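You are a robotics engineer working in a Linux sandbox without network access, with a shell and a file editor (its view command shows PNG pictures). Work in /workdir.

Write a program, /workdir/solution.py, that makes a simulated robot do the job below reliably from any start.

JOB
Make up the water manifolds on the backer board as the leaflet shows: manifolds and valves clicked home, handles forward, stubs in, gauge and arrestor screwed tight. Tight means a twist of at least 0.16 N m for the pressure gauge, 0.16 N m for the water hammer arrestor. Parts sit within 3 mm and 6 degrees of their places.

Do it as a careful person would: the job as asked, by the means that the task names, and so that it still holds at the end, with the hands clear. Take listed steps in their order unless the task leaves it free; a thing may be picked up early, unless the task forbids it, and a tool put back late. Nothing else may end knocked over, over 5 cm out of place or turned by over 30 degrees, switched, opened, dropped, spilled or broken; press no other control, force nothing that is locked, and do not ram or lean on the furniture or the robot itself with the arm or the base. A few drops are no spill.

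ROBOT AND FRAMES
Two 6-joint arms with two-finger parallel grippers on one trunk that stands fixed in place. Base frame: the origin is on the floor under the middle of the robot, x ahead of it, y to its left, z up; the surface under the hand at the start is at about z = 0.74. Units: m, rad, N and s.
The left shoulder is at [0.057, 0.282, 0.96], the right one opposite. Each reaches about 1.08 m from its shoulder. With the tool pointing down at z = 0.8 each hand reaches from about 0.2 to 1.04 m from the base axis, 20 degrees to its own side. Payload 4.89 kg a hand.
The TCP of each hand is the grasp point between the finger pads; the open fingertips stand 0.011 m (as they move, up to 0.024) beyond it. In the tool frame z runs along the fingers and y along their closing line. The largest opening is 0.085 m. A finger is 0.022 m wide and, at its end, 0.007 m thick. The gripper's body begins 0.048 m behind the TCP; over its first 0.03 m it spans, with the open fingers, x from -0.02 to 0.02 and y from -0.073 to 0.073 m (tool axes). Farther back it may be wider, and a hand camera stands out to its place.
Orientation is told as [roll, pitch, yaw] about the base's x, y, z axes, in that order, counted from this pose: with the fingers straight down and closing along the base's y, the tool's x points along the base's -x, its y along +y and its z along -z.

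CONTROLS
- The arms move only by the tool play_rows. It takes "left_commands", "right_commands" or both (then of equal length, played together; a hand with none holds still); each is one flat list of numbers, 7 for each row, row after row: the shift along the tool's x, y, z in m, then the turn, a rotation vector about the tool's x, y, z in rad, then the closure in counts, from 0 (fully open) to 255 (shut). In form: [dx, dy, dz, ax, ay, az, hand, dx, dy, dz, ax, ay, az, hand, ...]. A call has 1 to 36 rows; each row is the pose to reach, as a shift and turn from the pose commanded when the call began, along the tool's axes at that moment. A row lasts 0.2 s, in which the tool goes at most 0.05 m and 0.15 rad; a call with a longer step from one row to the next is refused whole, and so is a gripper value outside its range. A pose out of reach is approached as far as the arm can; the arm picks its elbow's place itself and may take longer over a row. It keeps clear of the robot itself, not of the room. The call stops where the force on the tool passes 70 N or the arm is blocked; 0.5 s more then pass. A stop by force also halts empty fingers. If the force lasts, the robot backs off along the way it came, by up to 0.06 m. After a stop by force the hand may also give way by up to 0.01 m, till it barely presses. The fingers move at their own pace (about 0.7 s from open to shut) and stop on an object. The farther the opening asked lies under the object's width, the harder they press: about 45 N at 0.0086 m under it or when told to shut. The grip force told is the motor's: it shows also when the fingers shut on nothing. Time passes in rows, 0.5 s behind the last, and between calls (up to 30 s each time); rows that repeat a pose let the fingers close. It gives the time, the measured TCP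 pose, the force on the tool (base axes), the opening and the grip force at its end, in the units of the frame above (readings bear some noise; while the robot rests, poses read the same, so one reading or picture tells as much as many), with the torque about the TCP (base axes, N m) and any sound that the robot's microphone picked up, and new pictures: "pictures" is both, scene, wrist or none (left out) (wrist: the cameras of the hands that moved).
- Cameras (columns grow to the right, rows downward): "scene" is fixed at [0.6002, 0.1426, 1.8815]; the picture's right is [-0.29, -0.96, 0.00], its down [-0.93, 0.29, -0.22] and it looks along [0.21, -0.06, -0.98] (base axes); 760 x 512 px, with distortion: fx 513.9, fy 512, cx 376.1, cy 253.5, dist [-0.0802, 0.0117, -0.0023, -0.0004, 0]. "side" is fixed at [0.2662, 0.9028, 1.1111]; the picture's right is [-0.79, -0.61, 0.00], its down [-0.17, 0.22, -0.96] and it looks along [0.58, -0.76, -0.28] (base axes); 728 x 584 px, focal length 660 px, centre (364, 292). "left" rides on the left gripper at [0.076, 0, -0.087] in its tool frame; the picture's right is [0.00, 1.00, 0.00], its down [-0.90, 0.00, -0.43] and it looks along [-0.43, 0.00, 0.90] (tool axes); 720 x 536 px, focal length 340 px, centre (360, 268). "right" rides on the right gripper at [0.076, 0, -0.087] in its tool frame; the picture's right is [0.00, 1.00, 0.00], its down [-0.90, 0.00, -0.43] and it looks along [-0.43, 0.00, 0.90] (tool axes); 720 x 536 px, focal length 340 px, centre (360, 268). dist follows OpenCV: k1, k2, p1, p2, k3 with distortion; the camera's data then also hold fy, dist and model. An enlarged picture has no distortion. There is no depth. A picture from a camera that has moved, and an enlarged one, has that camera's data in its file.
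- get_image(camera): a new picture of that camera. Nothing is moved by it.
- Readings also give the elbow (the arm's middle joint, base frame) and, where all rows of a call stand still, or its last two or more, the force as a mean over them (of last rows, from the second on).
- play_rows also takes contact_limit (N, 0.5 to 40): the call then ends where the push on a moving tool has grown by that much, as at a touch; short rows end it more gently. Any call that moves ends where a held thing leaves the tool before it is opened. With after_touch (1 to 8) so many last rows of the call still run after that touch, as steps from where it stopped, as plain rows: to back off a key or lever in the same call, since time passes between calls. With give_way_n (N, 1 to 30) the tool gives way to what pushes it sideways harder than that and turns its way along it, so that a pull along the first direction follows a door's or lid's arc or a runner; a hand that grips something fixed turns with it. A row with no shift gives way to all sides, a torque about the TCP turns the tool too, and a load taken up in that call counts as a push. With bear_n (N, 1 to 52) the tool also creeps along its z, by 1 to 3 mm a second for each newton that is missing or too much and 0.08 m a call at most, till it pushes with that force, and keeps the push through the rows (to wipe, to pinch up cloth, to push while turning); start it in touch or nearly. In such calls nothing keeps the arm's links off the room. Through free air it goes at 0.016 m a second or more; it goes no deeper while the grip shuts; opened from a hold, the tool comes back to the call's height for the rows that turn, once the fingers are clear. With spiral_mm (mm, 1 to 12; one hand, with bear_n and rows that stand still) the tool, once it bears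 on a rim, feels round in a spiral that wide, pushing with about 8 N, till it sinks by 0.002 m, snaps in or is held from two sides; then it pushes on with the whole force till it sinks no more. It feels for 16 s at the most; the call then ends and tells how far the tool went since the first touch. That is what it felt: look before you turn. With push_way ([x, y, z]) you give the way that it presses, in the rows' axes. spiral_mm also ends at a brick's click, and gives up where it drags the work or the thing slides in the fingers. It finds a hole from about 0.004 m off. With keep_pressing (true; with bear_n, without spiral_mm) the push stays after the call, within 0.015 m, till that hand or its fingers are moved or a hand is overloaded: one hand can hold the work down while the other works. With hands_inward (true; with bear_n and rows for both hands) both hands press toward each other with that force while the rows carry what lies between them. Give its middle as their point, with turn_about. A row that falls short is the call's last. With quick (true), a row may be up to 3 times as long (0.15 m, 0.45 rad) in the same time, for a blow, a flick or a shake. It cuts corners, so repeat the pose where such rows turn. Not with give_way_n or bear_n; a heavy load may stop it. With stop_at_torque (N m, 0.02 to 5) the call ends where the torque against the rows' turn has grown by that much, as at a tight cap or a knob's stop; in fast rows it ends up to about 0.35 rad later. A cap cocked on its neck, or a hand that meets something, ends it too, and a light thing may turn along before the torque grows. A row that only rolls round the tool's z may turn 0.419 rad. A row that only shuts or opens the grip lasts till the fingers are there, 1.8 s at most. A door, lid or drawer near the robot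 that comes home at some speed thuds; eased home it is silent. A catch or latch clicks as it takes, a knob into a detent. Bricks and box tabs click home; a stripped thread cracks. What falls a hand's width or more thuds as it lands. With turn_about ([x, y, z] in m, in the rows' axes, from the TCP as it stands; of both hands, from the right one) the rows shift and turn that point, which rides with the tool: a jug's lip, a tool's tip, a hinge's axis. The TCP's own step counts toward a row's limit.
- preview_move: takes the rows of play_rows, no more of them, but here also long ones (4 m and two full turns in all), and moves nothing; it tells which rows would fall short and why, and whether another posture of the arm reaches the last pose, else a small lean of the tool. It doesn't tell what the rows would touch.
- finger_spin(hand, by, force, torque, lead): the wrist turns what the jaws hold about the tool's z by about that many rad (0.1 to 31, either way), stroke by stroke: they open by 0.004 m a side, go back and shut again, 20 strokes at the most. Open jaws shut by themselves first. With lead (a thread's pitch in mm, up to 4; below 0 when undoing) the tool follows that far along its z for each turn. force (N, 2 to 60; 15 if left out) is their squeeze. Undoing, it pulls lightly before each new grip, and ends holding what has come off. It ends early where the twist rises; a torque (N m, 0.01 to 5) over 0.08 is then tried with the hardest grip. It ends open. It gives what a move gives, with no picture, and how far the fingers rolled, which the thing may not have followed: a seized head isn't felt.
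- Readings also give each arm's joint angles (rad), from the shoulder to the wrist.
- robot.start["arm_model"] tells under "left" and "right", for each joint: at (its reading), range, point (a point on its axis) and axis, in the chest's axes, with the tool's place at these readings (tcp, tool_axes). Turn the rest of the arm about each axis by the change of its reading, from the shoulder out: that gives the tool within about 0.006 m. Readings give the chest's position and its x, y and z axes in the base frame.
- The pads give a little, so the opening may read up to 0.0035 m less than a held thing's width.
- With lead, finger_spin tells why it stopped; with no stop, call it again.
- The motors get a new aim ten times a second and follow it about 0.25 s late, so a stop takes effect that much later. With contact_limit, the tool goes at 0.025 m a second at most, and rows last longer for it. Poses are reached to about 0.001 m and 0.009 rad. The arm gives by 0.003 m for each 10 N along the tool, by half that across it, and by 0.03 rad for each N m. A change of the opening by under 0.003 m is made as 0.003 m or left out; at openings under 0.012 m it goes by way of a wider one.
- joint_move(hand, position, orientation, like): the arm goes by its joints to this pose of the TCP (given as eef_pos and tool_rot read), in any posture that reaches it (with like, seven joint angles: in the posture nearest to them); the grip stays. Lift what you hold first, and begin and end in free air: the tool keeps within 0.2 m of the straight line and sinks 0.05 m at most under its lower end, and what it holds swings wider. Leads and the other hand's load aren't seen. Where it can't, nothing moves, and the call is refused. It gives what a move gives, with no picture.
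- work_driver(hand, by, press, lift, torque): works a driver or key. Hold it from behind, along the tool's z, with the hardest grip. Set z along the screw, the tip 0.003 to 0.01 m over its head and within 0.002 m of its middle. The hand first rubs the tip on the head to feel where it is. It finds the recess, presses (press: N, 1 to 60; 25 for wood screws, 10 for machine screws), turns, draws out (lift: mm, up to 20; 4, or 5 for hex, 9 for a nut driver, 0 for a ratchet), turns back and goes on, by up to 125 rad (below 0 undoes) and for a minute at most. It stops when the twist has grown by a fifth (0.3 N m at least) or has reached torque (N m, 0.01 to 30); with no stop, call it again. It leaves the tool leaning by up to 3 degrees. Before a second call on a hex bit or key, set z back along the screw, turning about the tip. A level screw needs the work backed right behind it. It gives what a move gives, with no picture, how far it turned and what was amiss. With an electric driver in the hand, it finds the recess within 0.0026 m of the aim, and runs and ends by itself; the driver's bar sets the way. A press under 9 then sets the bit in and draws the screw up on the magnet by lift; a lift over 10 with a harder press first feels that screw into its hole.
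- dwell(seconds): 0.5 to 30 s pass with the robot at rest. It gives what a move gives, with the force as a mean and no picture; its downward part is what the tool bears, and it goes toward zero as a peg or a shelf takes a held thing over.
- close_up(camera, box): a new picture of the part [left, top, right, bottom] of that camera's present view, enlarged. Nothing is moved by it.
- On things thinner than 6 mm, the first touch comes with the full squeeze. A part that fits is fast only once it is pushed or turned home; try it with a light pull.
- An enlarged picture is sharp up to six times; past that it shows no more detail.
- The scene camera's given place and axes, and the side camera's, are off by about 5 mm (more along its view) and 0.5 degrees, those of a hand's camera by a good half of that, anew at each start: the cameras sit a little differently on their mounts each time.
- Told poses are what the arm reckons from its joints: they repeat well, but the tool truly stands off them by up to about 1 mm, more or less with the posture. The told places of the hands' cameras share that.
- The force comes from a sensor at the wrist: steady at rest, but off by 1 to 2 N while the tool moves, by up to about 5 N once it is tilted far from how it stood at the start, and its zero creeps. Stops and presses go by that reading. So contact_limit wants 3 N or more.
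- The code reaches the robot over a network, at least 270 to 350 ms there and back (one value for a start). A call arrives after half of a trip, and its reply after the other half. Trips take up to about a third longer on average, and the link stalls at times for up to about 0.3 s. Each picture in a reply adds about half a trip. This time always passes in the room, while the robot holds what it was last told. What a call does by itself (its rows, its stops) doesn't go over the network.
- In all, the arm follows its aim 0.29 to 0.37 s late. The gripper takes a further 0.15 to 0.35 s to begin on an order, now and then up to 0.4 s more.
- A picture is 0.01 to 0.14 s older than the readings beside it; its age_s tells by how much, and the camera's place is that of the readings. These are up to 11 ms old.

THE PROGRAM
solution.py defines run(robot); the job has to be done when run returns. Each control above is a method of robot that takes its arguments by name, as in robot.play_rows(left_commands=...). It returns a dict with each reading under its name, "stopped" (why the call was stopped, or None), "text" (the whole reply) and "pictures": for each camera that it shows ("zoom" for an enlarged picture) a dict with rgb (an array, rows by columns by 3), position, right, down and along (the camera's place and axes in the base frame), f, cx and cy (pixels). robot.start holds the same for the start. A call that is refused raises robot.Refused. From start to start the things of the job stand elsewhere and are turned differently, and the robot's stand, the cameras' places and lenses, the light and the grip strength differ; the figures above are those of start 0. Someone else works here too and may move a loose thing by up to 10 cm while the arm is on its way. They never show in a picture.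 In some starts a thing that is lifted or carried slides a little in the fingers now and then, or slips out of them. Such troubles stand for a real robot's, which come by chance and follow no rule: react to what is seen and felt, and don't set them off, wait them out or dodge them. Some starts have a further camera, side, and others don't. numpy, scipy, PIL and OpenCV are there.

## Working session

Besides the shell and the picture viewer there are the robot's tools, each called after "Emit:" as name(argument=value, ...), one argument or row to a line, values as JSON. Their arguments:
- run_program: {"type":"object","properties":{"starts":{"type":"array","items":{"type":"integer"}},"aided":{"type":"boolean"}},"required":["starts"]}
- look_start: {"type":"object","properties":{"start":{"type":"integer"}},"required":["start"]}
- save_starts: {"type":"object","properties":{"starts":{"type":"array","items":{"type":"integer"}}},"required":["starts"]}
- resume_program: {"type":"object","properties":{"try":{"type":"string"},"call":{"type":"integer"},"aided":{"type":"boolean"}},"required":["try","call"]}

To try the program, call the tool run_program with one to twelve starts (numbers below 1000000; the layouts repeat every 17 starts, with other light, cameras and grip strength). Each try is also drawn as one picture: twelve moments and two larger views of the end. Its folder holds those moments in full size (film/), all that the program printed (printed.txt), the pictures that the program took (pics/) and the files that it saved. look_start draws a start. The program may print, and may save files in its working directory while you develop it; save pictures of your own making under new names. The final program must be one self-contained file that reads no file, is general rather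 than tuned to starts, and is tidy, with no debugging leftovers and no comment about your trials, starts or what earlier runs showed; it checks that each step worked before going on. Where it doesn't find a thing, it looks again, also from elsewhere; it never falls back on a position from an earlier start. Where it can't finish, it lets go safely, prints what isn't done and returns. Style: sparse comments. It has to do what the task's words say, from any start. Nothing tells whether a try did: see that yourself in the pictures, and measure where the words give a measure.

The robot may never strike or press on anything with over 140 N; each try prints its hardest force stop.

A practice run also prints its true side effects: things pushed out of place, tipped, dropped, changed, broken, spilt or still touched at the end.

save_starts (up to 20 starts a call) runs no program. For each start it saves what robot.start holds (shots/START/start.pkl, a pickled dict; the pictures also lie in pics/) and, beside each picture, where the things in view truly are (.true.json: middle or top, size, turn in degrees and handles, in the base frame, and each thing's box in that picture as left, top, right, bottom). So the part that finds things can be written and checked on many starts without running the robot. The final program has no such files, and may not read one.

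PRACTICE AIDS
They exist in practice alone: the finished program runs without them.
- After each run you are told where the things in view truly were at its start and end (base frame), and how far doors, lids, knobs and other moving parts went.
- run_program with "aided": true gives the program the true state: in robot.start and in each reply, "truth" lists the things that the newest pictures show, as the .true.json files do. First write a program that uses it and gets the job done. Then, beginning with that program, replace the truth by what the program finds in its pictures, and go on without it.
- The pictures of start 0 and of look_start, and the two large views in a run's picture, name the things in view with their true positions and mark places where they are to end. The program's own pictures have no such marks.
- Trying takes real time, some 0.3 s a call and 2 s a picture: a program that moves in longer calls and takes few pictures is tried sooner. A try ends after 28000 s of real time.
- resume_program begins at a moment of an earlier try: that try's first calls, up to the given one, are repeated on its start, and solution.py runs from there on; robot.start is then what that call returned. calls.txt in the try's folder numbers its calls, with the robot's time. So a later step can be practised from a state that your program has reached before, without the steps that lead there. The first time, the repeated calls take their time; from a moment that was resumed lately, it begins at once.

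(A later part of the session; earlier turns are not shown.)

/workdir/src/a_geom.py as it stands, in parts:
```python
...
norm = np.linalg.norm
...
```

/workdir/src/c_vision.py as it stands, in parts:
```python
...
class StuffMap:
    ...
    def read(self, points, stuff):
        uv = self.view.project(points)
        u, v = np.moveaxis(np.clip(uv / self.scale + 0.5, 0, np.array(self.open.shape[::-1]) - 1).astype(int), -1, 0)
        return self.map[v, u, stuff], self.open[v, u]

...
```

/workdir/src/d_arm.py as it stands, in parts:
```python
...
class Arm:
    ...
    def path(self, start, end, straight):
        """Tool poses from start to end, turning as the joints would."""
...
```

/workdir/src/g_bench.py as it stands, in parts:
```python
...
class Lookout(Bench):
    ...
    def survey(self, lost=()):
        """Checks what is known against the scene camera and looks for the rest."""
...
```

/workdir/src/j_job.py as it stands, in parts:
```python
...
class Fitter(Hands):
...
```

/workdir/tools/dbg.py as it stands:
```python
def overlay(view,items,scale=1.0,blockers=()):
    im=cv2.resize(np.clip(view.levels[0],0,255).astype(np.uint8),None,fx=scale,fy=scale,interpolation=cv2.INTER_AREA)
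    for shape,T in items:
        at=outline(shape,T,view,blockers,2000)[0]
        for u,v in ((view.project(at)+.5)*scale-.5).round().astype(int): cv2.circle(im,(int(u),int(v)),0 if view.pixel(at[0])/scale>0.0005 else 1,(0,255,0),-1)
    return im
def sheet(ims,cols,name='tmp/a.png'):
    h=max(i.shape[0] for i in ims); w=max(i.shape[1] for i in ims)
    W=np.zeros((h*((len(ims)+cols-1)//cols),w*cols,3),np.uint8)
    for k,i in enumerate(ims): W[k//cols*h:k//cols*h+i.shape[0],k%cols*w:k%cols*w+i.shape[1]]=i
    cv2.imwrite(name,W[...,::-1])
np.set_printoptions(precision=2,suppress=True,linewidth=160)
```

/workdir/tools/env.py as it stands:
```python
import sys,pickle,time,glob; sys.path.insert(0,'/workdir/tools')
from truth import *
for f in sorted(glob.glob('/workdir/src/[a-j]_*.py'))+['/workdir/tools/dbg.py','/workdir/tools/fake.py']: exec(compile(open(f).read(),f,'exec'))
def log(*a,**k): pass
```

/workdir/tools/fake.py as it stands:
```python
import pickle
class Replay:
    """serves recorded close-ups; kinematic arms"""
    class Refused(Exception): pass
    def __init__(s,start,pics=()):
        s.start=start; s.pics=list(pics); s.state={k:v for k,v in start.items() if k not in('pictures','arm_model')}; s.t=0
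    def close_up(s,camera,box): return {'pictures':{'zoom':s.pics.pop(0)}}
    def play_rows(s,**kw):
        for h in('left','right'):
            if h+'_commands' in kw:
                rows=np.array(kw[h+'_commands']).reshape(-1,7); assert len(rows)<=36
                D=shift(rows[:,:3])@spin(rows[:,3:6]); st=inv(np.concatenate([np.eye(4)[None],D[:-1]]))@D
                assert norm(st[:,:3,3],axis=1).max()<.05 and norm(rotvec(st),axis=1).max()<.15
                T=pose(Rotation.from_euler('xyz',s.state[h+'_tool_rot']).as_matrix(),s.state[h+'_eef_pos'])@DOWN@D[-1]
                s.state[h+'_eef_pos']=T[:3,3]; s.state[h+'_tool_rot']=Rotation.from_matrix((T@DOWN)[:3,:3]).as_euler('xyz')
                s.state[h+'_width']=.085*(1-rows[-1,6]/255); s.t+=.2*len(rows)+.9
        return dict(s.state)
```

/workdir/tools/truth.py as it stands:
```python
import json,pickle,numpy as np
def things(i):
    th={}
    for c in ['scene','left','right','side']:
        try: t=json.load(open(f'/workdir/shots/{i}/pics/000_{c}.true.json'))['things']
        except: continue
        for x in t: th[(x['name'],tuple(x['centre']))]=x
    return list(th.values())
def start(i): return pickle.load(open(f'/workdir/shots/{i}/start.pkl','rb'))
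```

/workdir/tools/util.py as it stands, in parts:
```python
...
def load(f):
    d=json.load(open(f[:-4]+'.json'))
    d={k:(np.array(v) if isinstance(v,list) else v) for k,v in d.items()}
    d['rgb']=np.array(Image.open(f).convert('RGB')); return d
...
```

Emit:
run_program(
  starts=[1,2,4,6,7,9,10,11,14,15,16],
)

```text
start 1: the program ran to its end; ended at 10 s after 11 calls; force stops 0; side effects: none; picture: runs/016_start1/film.png
truly, at the start (base frame, m): backer board middle [0.73, 0.052, 0.76], turned -84.0 degrees; pipe stub middle [0.615, -0.225, 0.797], turned 171.0 degrees; pipe stub middle [0.661, -0.287, 0.797], turned 171.0 degrees; pipe stub middle [0.599, -0.334, 0.797], turned 171.0 degrees; pipe stub middle [0.669, -0.233, 0.797], turned 171.0 degrees; pipe stub middle [0.607, -0.279, 0.797], turned 171.0 degrees; pipe stub middle [0.652, -0.342, 0.797], turned 171.0 degrees; cold manifold middle [0.936, 0.047, 0.768], turned -83.0 degrees; cold shutoff valve middle [0.704, 0.329, 0.755], turned 117.0 degrees; cold shutoff valve middle [0.573, 0.324, 0.755], turned -168.0 degrees; cold shutoff valve middle [0.895, 0.282, 0.755], turned -158.0 degrees; cold shutoff valve middle [0.889, 0.553, 0.755], turned -124.0 degrees; pressure gauge middle [1.005, 0.391, 0.761], turned 37.0 degrees; hot manifold middle [0.92, -0.281, 0.753], turned 48.0 degrees; hot shutoff valve middle [0.819, 0.384, 0.755], turned -129.0 degrees; hot shutoff valve middle [0.809, 0.458, 0.755], turned -93.0 degrees
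truly, at the end (base frame, m): backer board middle [0.73, 0.052, 0.76], turned -84.0 degrees; pipe stub middle [0.615, -0.225, 0.797], turned 171.0 degrees; pipe stub middle [0.661, -0.287, 0.797], turned 171.0 degrees; pipe stub middle [0.599, -0.334, 0.797], turned 171.0 degrees; pipe stub middle [0.669, -0.233, 0.797], turned 171.0 degrees; pipe stub middle [0.607, -0.279, 0.797], turned 171.0 degrees; pipe stub middle [0.652, -0.342, 0.797], turned 171.0 degrees; cold manifold middle [0.936, 0.047, 0.768], turned -83.0 degrees; cold shutoff valve middle [0.704, 0.329, 0.755], turned 117.0 degrees; cold shutoff valve middle [0.573, 0.324, 0.755], turned -168.0 degrees; cold shutoff valve middle [0.895, 0.282, 0.755], turned -158.0 degrees; cold shutoff valve middle [0.889, 0.553, 0.755], turned -124.0 degrees; pressure gauge middle [1.005, 0.391, 0.761], turned 37.0 degrees; hot manifold middle [0.92, -0.281, 0.753], turned 48.0 degrees; hot shutoff valve middle [0.819, 0.384, 0.755], turned -129.0 degrees; hot shutoff valve middle [0.809, 0.458, 0.755], turned -93.0 degrees

start 2: the program ran to its end; ended at 10 s after 11 calls; force stops 0; side effects: none; picture: runs/016_start2/film.png
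truly, at the start (base frame, m): backer board middle [0.657, 0.025, 0.76], turned -90.0 degrees; pipe stub middle [0.567, -0.239, 0.797], turned 158.0 degrees; pipe stub middle [0.596, -0.31, 0.797], turned 158.0 degrees; pipe stub middle [0.526, -0.34, 0.797], turned 158.0 degrees; pipe stub middle [0.617, -0.259, 0.797], turned 158.0 degrees; pipe stub middle [0.546, -0.289, 0.797], turned 158.0 degrees; pipe stub middle [0.575, -0.361, 0.797], turned 158.0 degrees; cold manifold middle [0.837, 0.046, 0.768], turned -77.0 degrees; cold shutoff valve middle [0.69, 0.366, 0.755], turned 5.0 degrees; cold shutoff valve middle [0.762, 0.459, 0.755], turned -40.0 degrees; cold shutoff valve middle [0.501, 0.25, 0.755], turned -133.0 degrees; cold shutoff valve middle [0.653, 0.45, 0.755], turned 67.0 degrees; pressure gauge middle [0.768, 0.292, 0.761], turned 29.0 degrees; hot manifold middle [0.743, -0.385, 0.753], turned 80.0 degrees; hot shutoff valve middle [0.581, 0.555, 0.755], turned -138.0 degrees; hot shutoff valve middle [0.555, 0.366, 0.755], turned -169.0 degrees
truly, at the end (base frame, m): backer board middle [0.657, 0.025, 0.76], turned -90.0 degrees; pipe stub middle [0.567, -0.239, 0.797], turned 158.0 degrees; pipe stub middle [0.596, -0.31, 0.797], turned 158.0 degrees; pipe stub middle [0.526, -0.34, 0.797], turned 158.0 degrees; pipe stub middle [0.617, -0.259, 0.797], turned 158.0 degrees; pipe stub middle [0.546, -0.289, 0.797], turned 158.0 degrees; pipe stub middle [0.575, -0.361, 0.797], turned 158.0 degrees; cold manifold middle [0.837, 0.046, 0.768], turned -77.0 degrees; cold shutoff valve middle [0.69, 0.366, 0.755], turned 5.0 degrees; cold shutoff valve middle [0.762, 0.459, 0.755], turned -40.0 degrees; cold shutoff valve middle [0.501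, 0.25, 0.755], turned -133.0 degrees; cold shutoff valve middle [0.653, 0.45, 0.755], turned 67.0 degrees; pressure gauge middle [0.768, 0.292, 0.761], turned 29.0 degrees; hot manifold middle [0.743, -0.385, 0.753], turned 80.0 degrees; hot shutoff valve middle [0.581, 0.555, 0.755], turned -138.0 degrees; hot shutoff valve middle [0.555, 0.366, 0.755], turned -169.0 degrees

start 4: the program ran to its end; ended at 11 s after 11 calls; force stops 0; side effects: none; picture: runs/016_start4/film.png
truly, at the start (base frame, m): backer board middle [0.745, -0.05, 0.76], turned -90.0 degrees; pipe stub middle [0.654, -0.334, 0.797], turned 172.0 degrees; pipe stub middle [0.7, -0.396, 0.797], turned 172.0 degrees; pipe stub middle [0.639, -0.443, 0.797], turned 172.0 degrees; pipe stub middle [0.708, -0.341, 0.797], turned 172.0 degrees; pipe stub middle [0.647, -0.388, 0.797], turned 172.0 degrees; pipe stub middle [0.692, -0.45, 0.797], turned 172.0 degrees; cold manifold middle [0.914, -0.078, 0.768], turned 97.0 degrees; cold shutoff valve middle [0.979, 0.253, 0.755], turned 177.0 degrees; cold shutoff valve middle [0.602, 0.297, 0.755], turned -58.0 degrees; cold shutoff valve middle [0.708, 0.339, 0.755], turned -63.0 degrees; cold shutoff valve middle [0.757, 0.431, 0.755], turned 135.0 degrees; pressure gauge middle [0.712, 0.186, 0.761], turned -60.0 degrees; hot manifold middle [0.884, -0.357, 0.753], turned 155.0 degrees; hot shutoff valve middle [0.618, 0.204, 0.755], turned 140.0 degrees; hot shutoff valve middle [0.904, 0.149, 0.755], turned 169.0 degrees
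truly, at the end (base frame, m): backer board middle [0.745, -0.05, 0.76], turned -90.0 degrees; pipe stub middle [0.654, -0.334, 0.797], turned 172.0 degrees; pipe stub middle [0.7, -0.396, 0.797], turned 172.0 degrees; pipe stub middle [0.639, -0.443, 0.797], turned 172.0 degrees; pipe stub middle [0.708, -0.341, 0.797], turned 172.0 degrees; pipe stub middle [0.647, -0.388, 0.797], turned 172.0 degrees; pipe stub middle [0.692, -0.45, 0.797], turned 172.0 degrees; cold manifold middle [0.914, -0.078, 0.768], turned 97.0 degrees; cold shutoff valve middle [0.979, 0.253, 0.755], turned 177.0 degrees; cold shutoff valve middle [0.602, 0.297, 0.755], turned -58.0 degrees; cold shutoff valve middle [0.708, 0.339, 0.755], turned -63.0 degrees; cold shutoff valve middle [0.757, 0.431, 0.755], turned 135.0 degrees; pressure gauge middle [0.712, 0.186, 0.761], turned -60.0 degrees; hot manifold middle [0.884, -0.357, 0.753], turned 155.0 degrees; hot shutoff valve middle [0.618, 0.204, 0.755], turned 140.0 degrees; hot shutoff valve middle [0.904, 0.149, 0.755], turned 169.0 degrees

start 6: the program ran to its end; ended at 12 s after 11 calls; force stops 0; side effects: none; picture: runs/016_start6/film.png
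truly, at the start (base frame, m): backer board middle [0.725, -0.061, 0.76], turned -87.0 degrees; pipe stub middle [0.652, -0.344, 0.797], turned -156.0 degrees; pipe stub middle [0.723, -0.372, 0.797], turned -156.0 degrees; pipe stub middle [0.696, -0.444, 0.797], turned -156.0 degrees; pipe stub middle [0.701, -0.322, 0.797], turned -156.0 degrees; pipe stub middle [0.674, -0.394, 0.797], turned -156.0 degrees; pipe stub middle [0.746, -0.422, 0.797], turned -156.0 degrees; cold manifold middle [0.896, -0.015, 0.768], turned 77.0 degrees; cold shutoff valve middle [0.526, -0.025, 0.755], turned 169.0 degrees; cold shutoff valve middle [0.553, 0.094, 0.755], turned 80.0 degrees; cold shutoff valve middle [0.855, 0.198, 0.755], turned 68.0 degrees; cold shutoff valve middle [0.683, 0.334, 0.755], turned 24.0 degrees; pressure gauge middle [0.754, 0.194, 0.761], turned -144.0 degrees; hot manifold middle [0.921, -0.385, 0.753], turned 21.0 degrees; hot shutoff valve middle [0.865, 0.427, 0.755], turned -80.0 degrees; hot shutoff valve middle [0.571, 0.293, 0.755], turned 13.0 degrees
truly, at the end (base frame, m): backer board middle [0.725, -0.061, 0.76], turned -87.0 degrees; pipe stub middle [0.652, -0.344, 0.797], turned -156.0 degrees; pipe stub middle [0.723, -0.372, 0.797], turned -156.0 degrees; pipe stub middle [0.696, -0.444, 0.797], turned -156.0 degrees; pipe stub middle [0.701, -0.322, 0.797], turned -156.0 degrees; pipe stub middle [0.674, -0.394, 0.797], turned -156.0 degrees; pipe stub middle [0.746, -0.422, 0.797], turned -156.0 degrees; cold manifold middle [0.896, -0.015, 0.768], turned 77.0 degrees; cold shutoff valve middle [0.526, -0.025, 0.755], turned 169.0 degrees; cold shutoff valve middle [0.553, 0.094, 0.755], turned 80.0 degrees; cold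 shutoff valve middle [0.855, 0.198, 0.755], turned 68.0 degrees; cold shutoff valve middle [0.683, 0.334, 0.755], turned 24.0 degrees; pressure gauge middle [0.754, 0.194, 0.761], turned -144.0 degrees; hot manifold middle [0.921, -0.385, 0.753], turned 21.0 degrees; hot shutoff valve middle [0.865, 0.427, 0.755], turned -80.0 degrees; hot shutoff valve middle [0.571, 0.293, 0.755], turned 13.0 degrees

start 7: the program ran to its end; ended at 11 s after 11 calls; force stops 0; side effects: none; picture: runs/016_start7/film.png
truly, at the start (base frame, m): backer board middle [0.65, -0.053, 0.76], turned -89.0 degrees; pipe stub middle [0.619, -0.356, 0.797], turned 179.0 degrees; pipe stub middle [0.673, -0.412, 0.797], turned 179.0 degrees; pipe stub middle [0.618, -0.466, 0.797], turned 179.0 degrees; pipe stub middle [0.673, -0.357, 0.797], turned 179.0 degrees; pipe stub middle [0.619, -0.411, 0.797], turned 179.0 degrees; pipe stub middle [0.672, -0.467, 0.797], turned 179.0 degrees; cold manifold middle [0.816, 0.012, 0.768], turned 91.0 degrees; cold shutoff valve middle [0.485, 0.029, 0.755], turned -107.0 degrees; cold shutoff valve middle [0.513, 0.332, 0.755], turned 143.0 degrees; cold shutoff valve middle [0.679, 0.224, 0.755], turned 149.0 degrees; cold shutoff valve middle [0.843, 0.373, 0.755], turned -143.0 degrees; pressure gauge middle [0.798, 0.271, 0.761], turned 9.0 degrees; hot manifold middle [0.76, -0.44, 0.753], turned -94.0 degrees; hot shutoff valve middle [0.694, 0.37, 0.755], turned -88.0 degrees; hot shutoff valve middle [0.894, 0.173, 0.755], turned -97.0 degrees
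truly, at the end (base frame, m): backer board middle [0.65, -0.053, 0.76], turned -89.0 degrees; pipe stub middle [0.619, -0.356, 0.797], turned 179.0 degrees; pipe stub middle [0.673, -0.412, 0.797], turned 179.0 degrees; pipe stub middle [0.618, -0.466, 0.797], turned 179.0 degrees; pipe stub middle [0.673, -0.357, 0.797], turned 179.0 degrees; pipe stub middle [0.619, -0.411, 0.797], turned 179.0 degrees; pipe stub middle [0.672, -0.467, 0.797], turned 179.0 degrees; cold manifold middle [0.816, 0.012, 0.768], turned 91.0 degrees; cold shutoff valve middle [0.485, 0.029, 0.755], turned -107.0 degrees; cold shutoff valve middle [0.513, 0.332, 0.755], turned 143.0 degrees; cold shutoff valve middle [0.679, 0.224, 0.755], turned 149.0 degrees; cold shutoff valve middle [0.843, 0.373, 0.755], turned -143.0 degrees; pressure gauge middle [0.798, 0.271, 0.761], turned 9.0 degrees; hot manifold middle [0.76, -0.44, 0.753], turned -94.0 degrees; hot shutoff valve middle [0.694, 0.37, 0.755], turned -88.0 degrees; hot shutoff valve middle [0.894, 0.173, 0.755], turned -97.0 degrees

start 9: the program ran to its end; ended at 11 s after 11 calls; force stops 0; side effects: none; picture: runs/016_start9/film.png
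truly, at the start (base frame, m): backer board middle [0.637, 0.049, 0.76], turned 90.0 degrees; pipe stub middle [0.639, -0.196, 0.797], turned 168.0 degrees; pipe stub middle [0.68, -0.261, 0.797], turned 168.0 degrees; pipe stub middle [0.616, -0.304, 0.797], turned 168.0 degrees; pipe stub middle [0.692, -0.207, 0.797], turned 168.0 degrees; pipe stub middle [0.628, -0.25, 0.797], turned 168.0 degrees; pipe stub middle [0.669, -0.314, 0.797], turned 168.0 degrees; cold manifold middle [0.826, -0.008, 0.768], turned -96.0 degrees; cold shutoff valve middle [0.758, 0.403, 0.755], turned -171.0 degrees; cold shutoff valve middle [0.784, 0.31, 0.755], turned 49.0 degrees; cold shutoff valve middle [0.553, 0.393, 0.755], turned 176.0 degrees; cold shutoff valve middle [0.472, 0.242, 0.755], turned 99.0 degrees; pressure gauge middle [0.689, 0.332, 0.761], turned 12.0 degrees; hot manifold middle [0.822, -0.305, 0.753], turned -65.0 degrees; hot shutoff valve middle [0.607, 0.302, 0.755], turned 29.0 degrees; hot shutoff valve middle [0.659, 0.435, 0.755], turned -141.0 degrees
truly, at the end (base frame, m): backer board middle [0.637, 0.049, 0.76], turned 90.0 degrees; pipe stub middle [0.639, -0.196, 0.797], turned 168.0 degrees; pipe stub middle [0.68, -0.261, 0.797], turned 168.0 degrees; pipe stub middle [0.616, -0.304, 0.797], turned 168.0 degrees; pipe stub middle [0.692, -0.207, 0.797], turned 168.0 degrees; pipe stub middle [0.628, -0.25, 0.797], turned 168.0 degrees; pipe stub middle [0.669, -0.314, 0.797], turned 168.0 degrees; cold manifold middle [0.826, -0.008, 0.768], turned -96.0 degrees; cold shutoff valve middle [0.758, 0.403, 0.755], turned -171.0 degrees; cold shutoff valve middle [0.784, 0.31, 0.755], turned 49.0 degrees; cold shutoff valve middle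 [0.553, 0.393, 0.755], turned 176.0 degrees; cold shutoff valve middle [0.472, 0.242, 0.755], turned 99.0 degrees; pressure gauge middle [0.689, 0.332, 0.761], turned 12.0 degrees; hot manifold middle [0.822, -0.305, 0.753], turned -65.0 degrees; hot shutoff valve middle [0.607, 0.302, 0.755], turned 29.0 degrees; hot shutoff valve middle [0.659, 0.435, 0.755], turned -141.0 degrees

start 10: the program ran to its end; ended at 10 s after 11 calls; force stops 0; side effects: none; picture: runs/016_start10/film.png
truly, at the start (base frame, m): backer board middle [0.711, -0.016, 0.76], turned 94.0 degrees; pipe stub middle [0.55, -0.269, 0.797], turned 174.0 degrees; pipe stub middle [0.598, -0.33, 0.797], turned 174.0 degrees; pipe stub middle [0.539, -0.379, 0.797], turned 174.0 degrees; pipe stub middle [0.604, -0.275, 0.797], turned 174.0 degrees; pipe stub middle [0.545, -0.324, 0.797], turned 174.0 degrees; pipe stub middle [0.593, -0.384, 0.797], turned 174.0 degrees; cold manifold middle [0.855, -0.088, 0.768], turned -90.0 degrees; cold shutoff valve middle [0.503, -0.165, 0.755], turned -57.0 degrees; cold shutoff valve middle [0.625, 0.411, 0.755], turned 19.0 degrees; cold shutoff valve middle [0.873, 0.338, 0.755], turned 61.0 degrees; cold shutoff valve middle [0.878, 0.238, 0.755], turned 113.0 degrees; pressure gauge middle [0.632, 0.226, 0.761], turned 74.0 degrees; hot manifold middle [0.782, -0.419, 0.753], turned -134.0 degrees; hot shutoff valve middle [0.518, -0.067, 0.755], turned 148.0 degrees; hot shutoff valve middle [0.549, 0.109, 0.755], turned -180.0 degrees
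truly, at the end (base frame, m): backer board middle [0.711, -0.016, 0.76], turned 94.0 degrees; pipe stub middle [0.55, -0.269, 0.797], turned 174.0 degrees; pipe stub middle [0.598, -0.33, 0.797], turned 174.0 degrees; pipe stub middle [0.539, -0.379, 0.797], turned 174.0 degrees; pipe stub middle [0.604, -0.275, 0.797], turned 174.0 degrees; pipe stub middle [0.545, -0.324, 0.797], turned 174.0 degrees; pipe stub middle [0.593, -0.384, 0.797], turned 174.0 degrees; cold manifold middle [0.855, -0.088, 0.768], turned -90.0 degrees; cold shutoff valve middle [0.503, -0.165, 0.755], turned -57.0 degrees; cold shutoff valve middle [0.625, 0.411, 0.755], turned 19.0 degrees; cold shutoff valve middle [0.873, 0.338, 0.755], turned 61.0 degrees; cold shutoff valve middle [0.878, 0.238, 0.755], turned 113.0 degrees; pressure gauge middle [0.632, 0.226, 0.761], turned 74.0 degrees; hot manifold middle [0.782, -0.419, 0.753], turned -134.0 degrees; hot shutoff valve middle [0.518, -0.067, 0.755], turned 148.0 degrees; hot shutoff valve middle [0.549, 0.109, 0.755], turned -180.0 degrees

start 11: the program ran to its end; ended at 11 s after 11 calls; force stops 0; side effects: none; picture: runs/016_start11/film.png
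truly, at the start (base frame, m): backer board middle [0.709, -0.066, 0.76], turned 80.0 degrees; pipe stub middle [0.713, -0.38, 0.797], turned -156.0 degrees; pipe stub middle [0.785, -0.409, 0.797], turned -156.0 degrees; pipe stub middle [0.757, -0.481, 0.797], turned -156.0 degrees; pipe stub middle [0.762, -0.358, 0.797], turned -156.0 degrees; pipe stub middle [0.735, -0.43, 0.797], turned -156.0 degrees; pipe stub middle [0.807, -0.459, 0.797], turned -156.0 degrees; cold manifold middle [0.902, -0.044, 0.768], turned -86.0 degrees; cold shutoff valve middle [0.824, 0.234, 0.755], turned -24.0 degrees; cold shutoff valve middle [0.627, 0.197, 0.755], turned -5.0 degrees; cold shutoff valve middle [0.837, 0.343, 0.755], turned -83.0 degrees; cold shutoff valve middle [0.862, 0.441, 0.755], turned -114.0 degrees; pressure gauge middle [0.68, 0.364, 0.761], turned -132.0 degrees; hot manifold middle [0.955, -0.417, 0.753], turned 86.0 degrees; hot shutoff valve middle [0.754, 0.363, 0.755], turned 3.0 degrees; hot shutoff valve middle [0.922, 0.33, 0.755], turned 78.0 degrees
truly, at the end (base frame, m): backer board middle [0.709, -0.066, 0.76], turned 80.0 degrees; pipe stub middle [0.713, -0.38, 0.797], turned -156.0 degrees; pipe stub middle [0.785, -0.409, 0.797], turned -156.0 degrees; pipe stub middle [0.757, -0.481, 0.797], turned -156.0 degrees; pipe stub middle [0.762, -0.358, 0.797], turned -156.0 degrees; pipe stub middle [0.735, -0.43, 0.797], turned -156.0 degrees; pipe stub middle [0.807, -0.459, 0.797], turned -156.0 degrees; cold manifold middle [0.902, -0.044, 0.768], turned -86.0 degrees; cold shutoff valve middle [0.824, 0.234, 0.755], turned -24.0 degrees; cold shutoff valve middle [0.627, 0.197, 0.755], turned -5.0 degrees; cold shutoff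 valve middle [0.837, 0.343, 0.755], turned -83.0 degrees; cold shutoff valve middle [0.862, 0.441, 0.755], turned -114.0 degrees; pressure gauge middle [0.68, 0.364, 0.761], turned -132.0 degrees; hot manifold middle [0.955, -0.417, 0.753], turned 86.0 degrees; hot shutoff valve middle [0.754, 0.363, 0.755], turned 3.0 degrees; hot shutoff valve middle [0.922, 0.33, 0.755], turned 78.0 degrees

start 14: the program ran to its end; ended at 10 s after 11 calls; force stops 0; side effects: none; picture: runs/016_start14/film.png
truly, at the start (base frame, m): backer board middle [0.757, -0.017, 0.76], turned 97.0 degrees; pipe stub middle [0.738, -0.267, 0.797], turned -180.0 degrees; pipe stub middle [0.792, -0.322, 0.797], turned -180.0 degrees; pipe stub middle [0.738, -0.377, 0.797], turned -180.0 degrees; pipe stub middle [0.792, -0.267, 0.797], turned -180.0 degrees; pipe stub middle [0.738, -0.322, 0.797], turned -180.0 degrees; pipe stub middle [0.792, -0.377, 0.797], turned -180.0 degrees; cold manifold middle [0.924, -0.035, 0.768], turned -88.0 degrees; cold shutoff valve middle [0.725, 0.459, 0.755], turned -8.0 degrees; cold shutoff valve middle [0.94, 0.263, 0.755], turned 91.0 degrees; cold shutoff valve middle [0.65, 0.483, 0.755], turned 150.0 degrees; cold shutoff valve middle [0.814, 0.349, 0.755], turned -164.0 degrees; pressure gauge middle [0.944, 0.172, 0.761], turned -171.0 degrees; hot manifold middle [0.832, -0.506, 0.753], turned -176.0 degrees; hot shutoff valve middle [0.699, 0.277, 0.755], turned 132.0 degrees; hot shutoff valve middle [0.833, 0.24, 0.755], turned -11.0 degrees
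truly, at the end (base frame, m): backer board middle [0.757, -0.017, 0.76], turned 97.0 degrees; pipe stub middle [0.738, -0.267, 0.797], turned -180.0 degrees; pipe stub middle [0.792, -0.322, 0.797], turned -180.0 degrees; pipe stub middle [0.738, -0.377, 0.797], turned -180.0 degrees; pipe stub middle [0.792, -0.267, 0.797], turned -180.0 degrees; pipe stub middle [0.738, -0.322, 0.797], turned -180.0 degrees; pipe stub middle [0.792, -0.377, 0.797], turned -180.0 degrees; cold manifold middle [0.924, -0.035, 0.768], turned -88.0 degrees; cold shutoff valve middle [0.725, 0.459, 0.755], turned -8.0 degrees; cold shutoff valve middle [0.94, 0.263, 0.755], turned 91.0 degrees; cold shutoff valve middle [0.65, 0.483, 0.755], turned 150.0 degrees; cold shutoff valve middle [0.814, 0.349, 0.755], turned -164.0 degrees; pressure gauge middle [0.944, 0.172, 0.761], turned -171.0 degrees; hot manifold middle [0.832, -0.506, 0.753], turned -176.0 degrees; hot shutoff valve middle [0.699, 0.277, 0.755], turned 132.0 degrees; hot shutoff valve middle [0.833, 0.24, 0.755], turned -11.0 degrees

start 15: the program ran to its end; ended at 10 s after 11 calls; force stops 0; side effects: none; picture: runs/016_start15/film.png
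truly, at the start (base frame, m): backer board middle [0.657, 0.024, 0.76], turned -85.0 degrees; pipe stub middle [0.622, -0.249, 0.797], turned -173.0 degrees; pipe stub middle [0.682, -0.297, 0.797], turned -173.0 degrees; pipe stub middle [0.635, -0.358, 0.797], turned -173.0 degrees; pipe stub middle [0.675, -0.242, 0.797], turned -173.0 degrees; pipe stub middle [0.628, -0.303, 0.797], turned -173.0 degrees; pipe stub middle [0.689, -0.351, 0.797], turned -173.0 degrees; cold manifold middle [0.837, -0.011, 0.768], turned 76.0 degrees; cold shutoff valve middle [0.896, 0.265, 0.755], turned -129.0 degrees; cold shutoff valve middle [0.551, 0.275, 0.755], turned 148.0 degrees; cold shutoff valve middle [0.541, 0.378, 0.755], turned 56.0 degrees; cold shutoff valve middle [0.721, 0.451, 0.755], turned -156.0 degrees; pressure gauge middle [0.948, 0.453, 0.761], turned -49.0 degrees; hot manifold middle [1.012, -0.246, 0.753], turned 166.0 degrees; hot shutoff valve middle [0.589, 0.533, 0.755], turned 139.0 degrees; hot shutoff valve middle [0.645, 0.311, 0.755], turned -21.0 degrees
truly, at the end (base frame, m): backer board middle [0.657, 0.024, 0.76], turned -85.0 degrees; pipe stub middle [0.622, -0.249, 0.797], turned -173.0 degrees; pipe stub middle [0.682, -0.297, 0.797], turned -173.0 degrees; pipe stub middle [0.635, -0.358, 0.797], turned -173.0 degrees; pipe stub middle [0.675, -0.242, 0.797], turned -173.0 degrees; pipe stub middle [0.628, -0.303, 0.797], turned -173.0 degrees; pipe stub middle [0.689, -0.351, 0.797], turned -173.0 degrees; cold manifold middle [0.837, -0.011, 0.768], turned 76.0 degrees; cold shutoff valve middle [0.896, 0.265, 0.755], turned -129.0 degrees; cold shutoff valve middle [0.551, 0.275, 0.755], turned 148.0 degrees; cold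 shutoff valve middle [0.541, 0.378, 0.755], turned 56.0 degrees; cold shutoff valve middle [0.721, 0.451, 0.755], turned -156.0 degrees; pressure gauge middle [0.948, 0.453, 0.761], turned -49.0 degrees; hot manifold middle [1.012, -0.246, 0.753], turned 166.0 degrees; hot shutoff valve middle [0.589, 0.533, 0.755], turned 139.0 degrees; hot shutoff valve middle [0.645, 0.311, 0.755], turned -21.0 degrees

start 16: the program ran to its end; ended at 11 s after 11 calls; force stops 0; side effects: none; picture: runs/016_start16/film.png
truly, at the start (base frame, m): backer board middle [0.618, -0.004, 0.76], turned 71.0 degrees; pipe stub middle [0.532, -0.279, 0.797], turned -169.0 degrees; pipe stub middle [0.595, -0.323, 0.797], turned -169.0 degrees; pipe stub middle [0.553, -0.387, 0.797], turned -169.0 degrees; pipe stub middle [0.585, -0.269, 0.797], turned -169.0 degrees; pipe stub middle [0.542, -0.333, 0.797], turned -169.0 degrees; pipe stub middle [0.606, -0.377, 0.797], turned -169.0 degrees; cold manifold middle [0.836, -0.015, 0.768], turned -102.0 degrees; cold shutoff valve middle [0.581, 0.374, 0.755], turned 11.0 degrees; cold shutoff valve middle [0.769, 0.329, 0.755], turned 85.0 degrees; cold shutoff valve middle [0.871, 0.393, 0.755], turned -61.0 degrees; cold shutoff valve middle [0.856, 0.289, 0.755], turned 78.0 degrees; pressure gauge middle [0.703, 0.258, 0.761], turned -127.0 degrees; hot manifold middle [0.81, -0.434, 0.753], turned 98.0 degrees; hot shutoff valve middle [0.548, 0.288, 0.755], turned -79.0 degrees; hot shutoff valve middle [0.641, 0.342, 0.755], turned -158.0 degrees
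truly, at the end (base frame, m): backer board middle [0.618, -0.004, 0.76], turned 71.0 degrees; pipe stub middle [0.532, -0.279, 0.797], turned -169.0 degrees; pipe stub middle [0.595, -0.323, 0.797], turned -169.0 degrees; pipe stub middle [0.553, -0.387, 0.797], turned -169.0 degrees; pipe stub middle [0.585, -0.269, 0.797], turned -169.0 degrees; pipe stub middle [0.542, -0.333, 0.797], turned -169.0 degrees; pipe stub middle [0.606, -0.377, 0.797], turned -169.0 degrees; cold manifold middle [0.836, -0.015, 0.768], turned -102.0 degrees; cold shutoff valve middle [0.581, 0.374, 0.755], turned 11.0 degrees; cold shutoff valve middle [0.769, 0.329, 0.755], turned 85.0 degrees; cold shutoff valve middle [0.871, 0.393, 0.755], turned -61.0 degrees; cold shutoff valve middle [0.856, 0.289, 0.755], turned 78.0 degrees; pressure gauge middle [0.703, 0.258, 0.761], turned -127.0 degrees; hot manifold middle [0.81, -0.434, 0.753], turned 98.0 degrees; hot shutoff valve middle [0.548, 0.288, 0.755], turned -79.0 degrees; hot shutoff valve middle [0.641, 0.342, 0.755], turned -158.0 degrees
```

```bash
cd /workdir; cat >> tools/fake.py <<'EOF'
RUNS={0:'004',12:'004',13:'004',8:'006',3:'006',5:'006'}
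def tiles(s):
    run=RUNS.get(s,'016')
    L=pickle.load(open(f'/workdir/runs/{run}_start{s}/log.pkl','rb'))
    return [l[3] for l in L if l[0]=='tile'] if run=='004' else [p[1] for p in L['pics']]
EOF
python -c "
import sys; sys.path.insert(0,'tools')
from truth import *
print([t for t in things(5) if 'valve' in t['name']][0])"
cat > tmp/t12.py <<'EOF'
exec(open('tools/env.py').read())
for s in map(int,sys.argv[1:]):
    b=Fitter(Replay(start(s),tiles(s))); b.sweep=lambda *a:None; t=time.time()
    sures={}
    def log(*a,**k):
        if a[0]=='spot':
            for p,su in a[3:]: sures[tuple(p.round(3))]=su
    b.survey(); out=f'{s} {time.time()-t:.0f}s '
    pickle.dump([(t.T) for t in (b.board,b.leaflet,b.block,*b.parts)]+[(b.front,b.right,b.left)],open(f'tmp/lay{s}.pkl','wb'))
    tr=things(s)
    for th in (b.board,b.leaflet,*b.parts):
        if th.T is None: out+=f' MISSING {th.name};'; continue
        if th.kind.sort=='valve':
            x=min((x for x in tr if 'valve' in x['name']),key=lambda x:norm(np.array(x['centre'])-th.middle))
            h=-th.T[:3,1]; d=(np.degrees(np.arctan2(h[1],h[0]))-x['turned_deg']+180)%360-180 if 'turned_deg' in x else x
            out+=f' [{norm(np.array(x["centre"])-th.middle)*1e3:.0f} {d:.0f} {sures[tuple((th.T[:3,3]*1e3).round(3))]:.2f}]'
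    print(out,flush=True)
EOF
```

```text
{'name': 'cold shutoff valve', 'centre': [0.682, 0.487, 0.755], 'size': [0.034, 0.042, 0.064], 'yaw': -15.0, 'tilt': 90, 'foot_top_z': [0.734, 0.775], 'box': [222, 447, 271, 491]}
```

```bash
cd /workdir; sed -i "s/turned_deg/yaw/g" tmp/t12.py; export OMP_NUM_THREADS=1 OPENBLAS_NUM_THREADS=1; (python tmp/t12.py 0 1 2 3 4 5 6 7 8 > tmp/o1 2>&1 &  python tmp/t12.py 9 10 11 12 13 14 15 16 > tmp/o2 2>&1; wait); cat tmp/o1 tmp/o2
```

```text
0 11s  [5 -179 0.91] [6 180 0.88] [4 -179 0.87] [5 -180 0.87] [6 -180 0.89] [3 -180 0.86]
1 11s  [5 180 0.87] [6 -179 0.86] [4 -179 0.81] [3 -179 0.81] [4 180 0.85] [6 -180 0.84]
2 15s  [17 179 0.87] [17 -180 0.84] [18 -180 0.83] [19 180 0.79] [21 -180 0.87] [20 180 0.77]
3 12s  [4 179 0.85] [3 180 0.85] [3 180 0.81] [11 -0 0.78] [5 180 0.86] [1 180 0.78]
4 10s  [6 -180 0.87] [5 -180 0.84] [5 179 0.83] [5 -180 0.80] [5 -180 0.89] [5 -180 0.82]
5 9s  [8 -179 0.90] [7 -179 0.90] [7 180 0.87] [8 -180 0.82] [7 180 0.92] [5 179 0.83]
6 8s  [11 -180 0.91] [11 -180 0.89] [11 -180 0.87] [13 180 0.87] [12 179 0.86] [12 -180 0.80]
7 12s  [13 179 0.92] [11 180 0.86] [11 180 0.86] [12 179 0.84] [12 179 0.89] [10 179 0.82]
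8 11s  [4 -180 0.87] [4 -179 0.85] [4 -179 0.83] [6 -180 0.79] [5 180 0.87] [5 180 0.79]
9 12s  [6 -180 0.88] [7 -180 0.88] [4 -180 0.87] [4 -179 0.81] [5 -180 0.88] [5 -180 0.81]
10 10s  [13 180 0.93] [6 180 0.87] [6 179 0.87] [6 180 0.86] [11 179 0.92] [8 180 0.84]
11 12s  [4 -180 0.88] [5 180 0.88] [3 -180 0.88] [4 -180 0.87] [3 -179 0.89] [5 -179 0.89]
12 23s  MISSING backer board; MISSING cold manifold; [12 180 0.84] [14 180 0.82] [16 -180 0.79] [3 1 0.73] [14 180 0.85] [13 180 0.78]
13 10s  [12 180 0.85] [11 179 0.85] [13 180 0.84] [12 180 0.81] [13 180 0.85] [13 180 0.78]
14 9s  [13 -179 0.87] [12 -180 0.86] [13 -180 0.86] [13 -180 0.86] [13 180 0.91] [12 -180 0.84]
15 10s  [7 -180 0.89] [7 180 0.89] [7 -180 0.89] [7 -180 0.85] [7 -180 0.89] [7 -180 0.86]
16 10s  [6 -180 0.86] [6 -180 0.86] [5 180 0.86] [6 -180 0.85] [7 -180 0.90] [6 -179 0.87]
```

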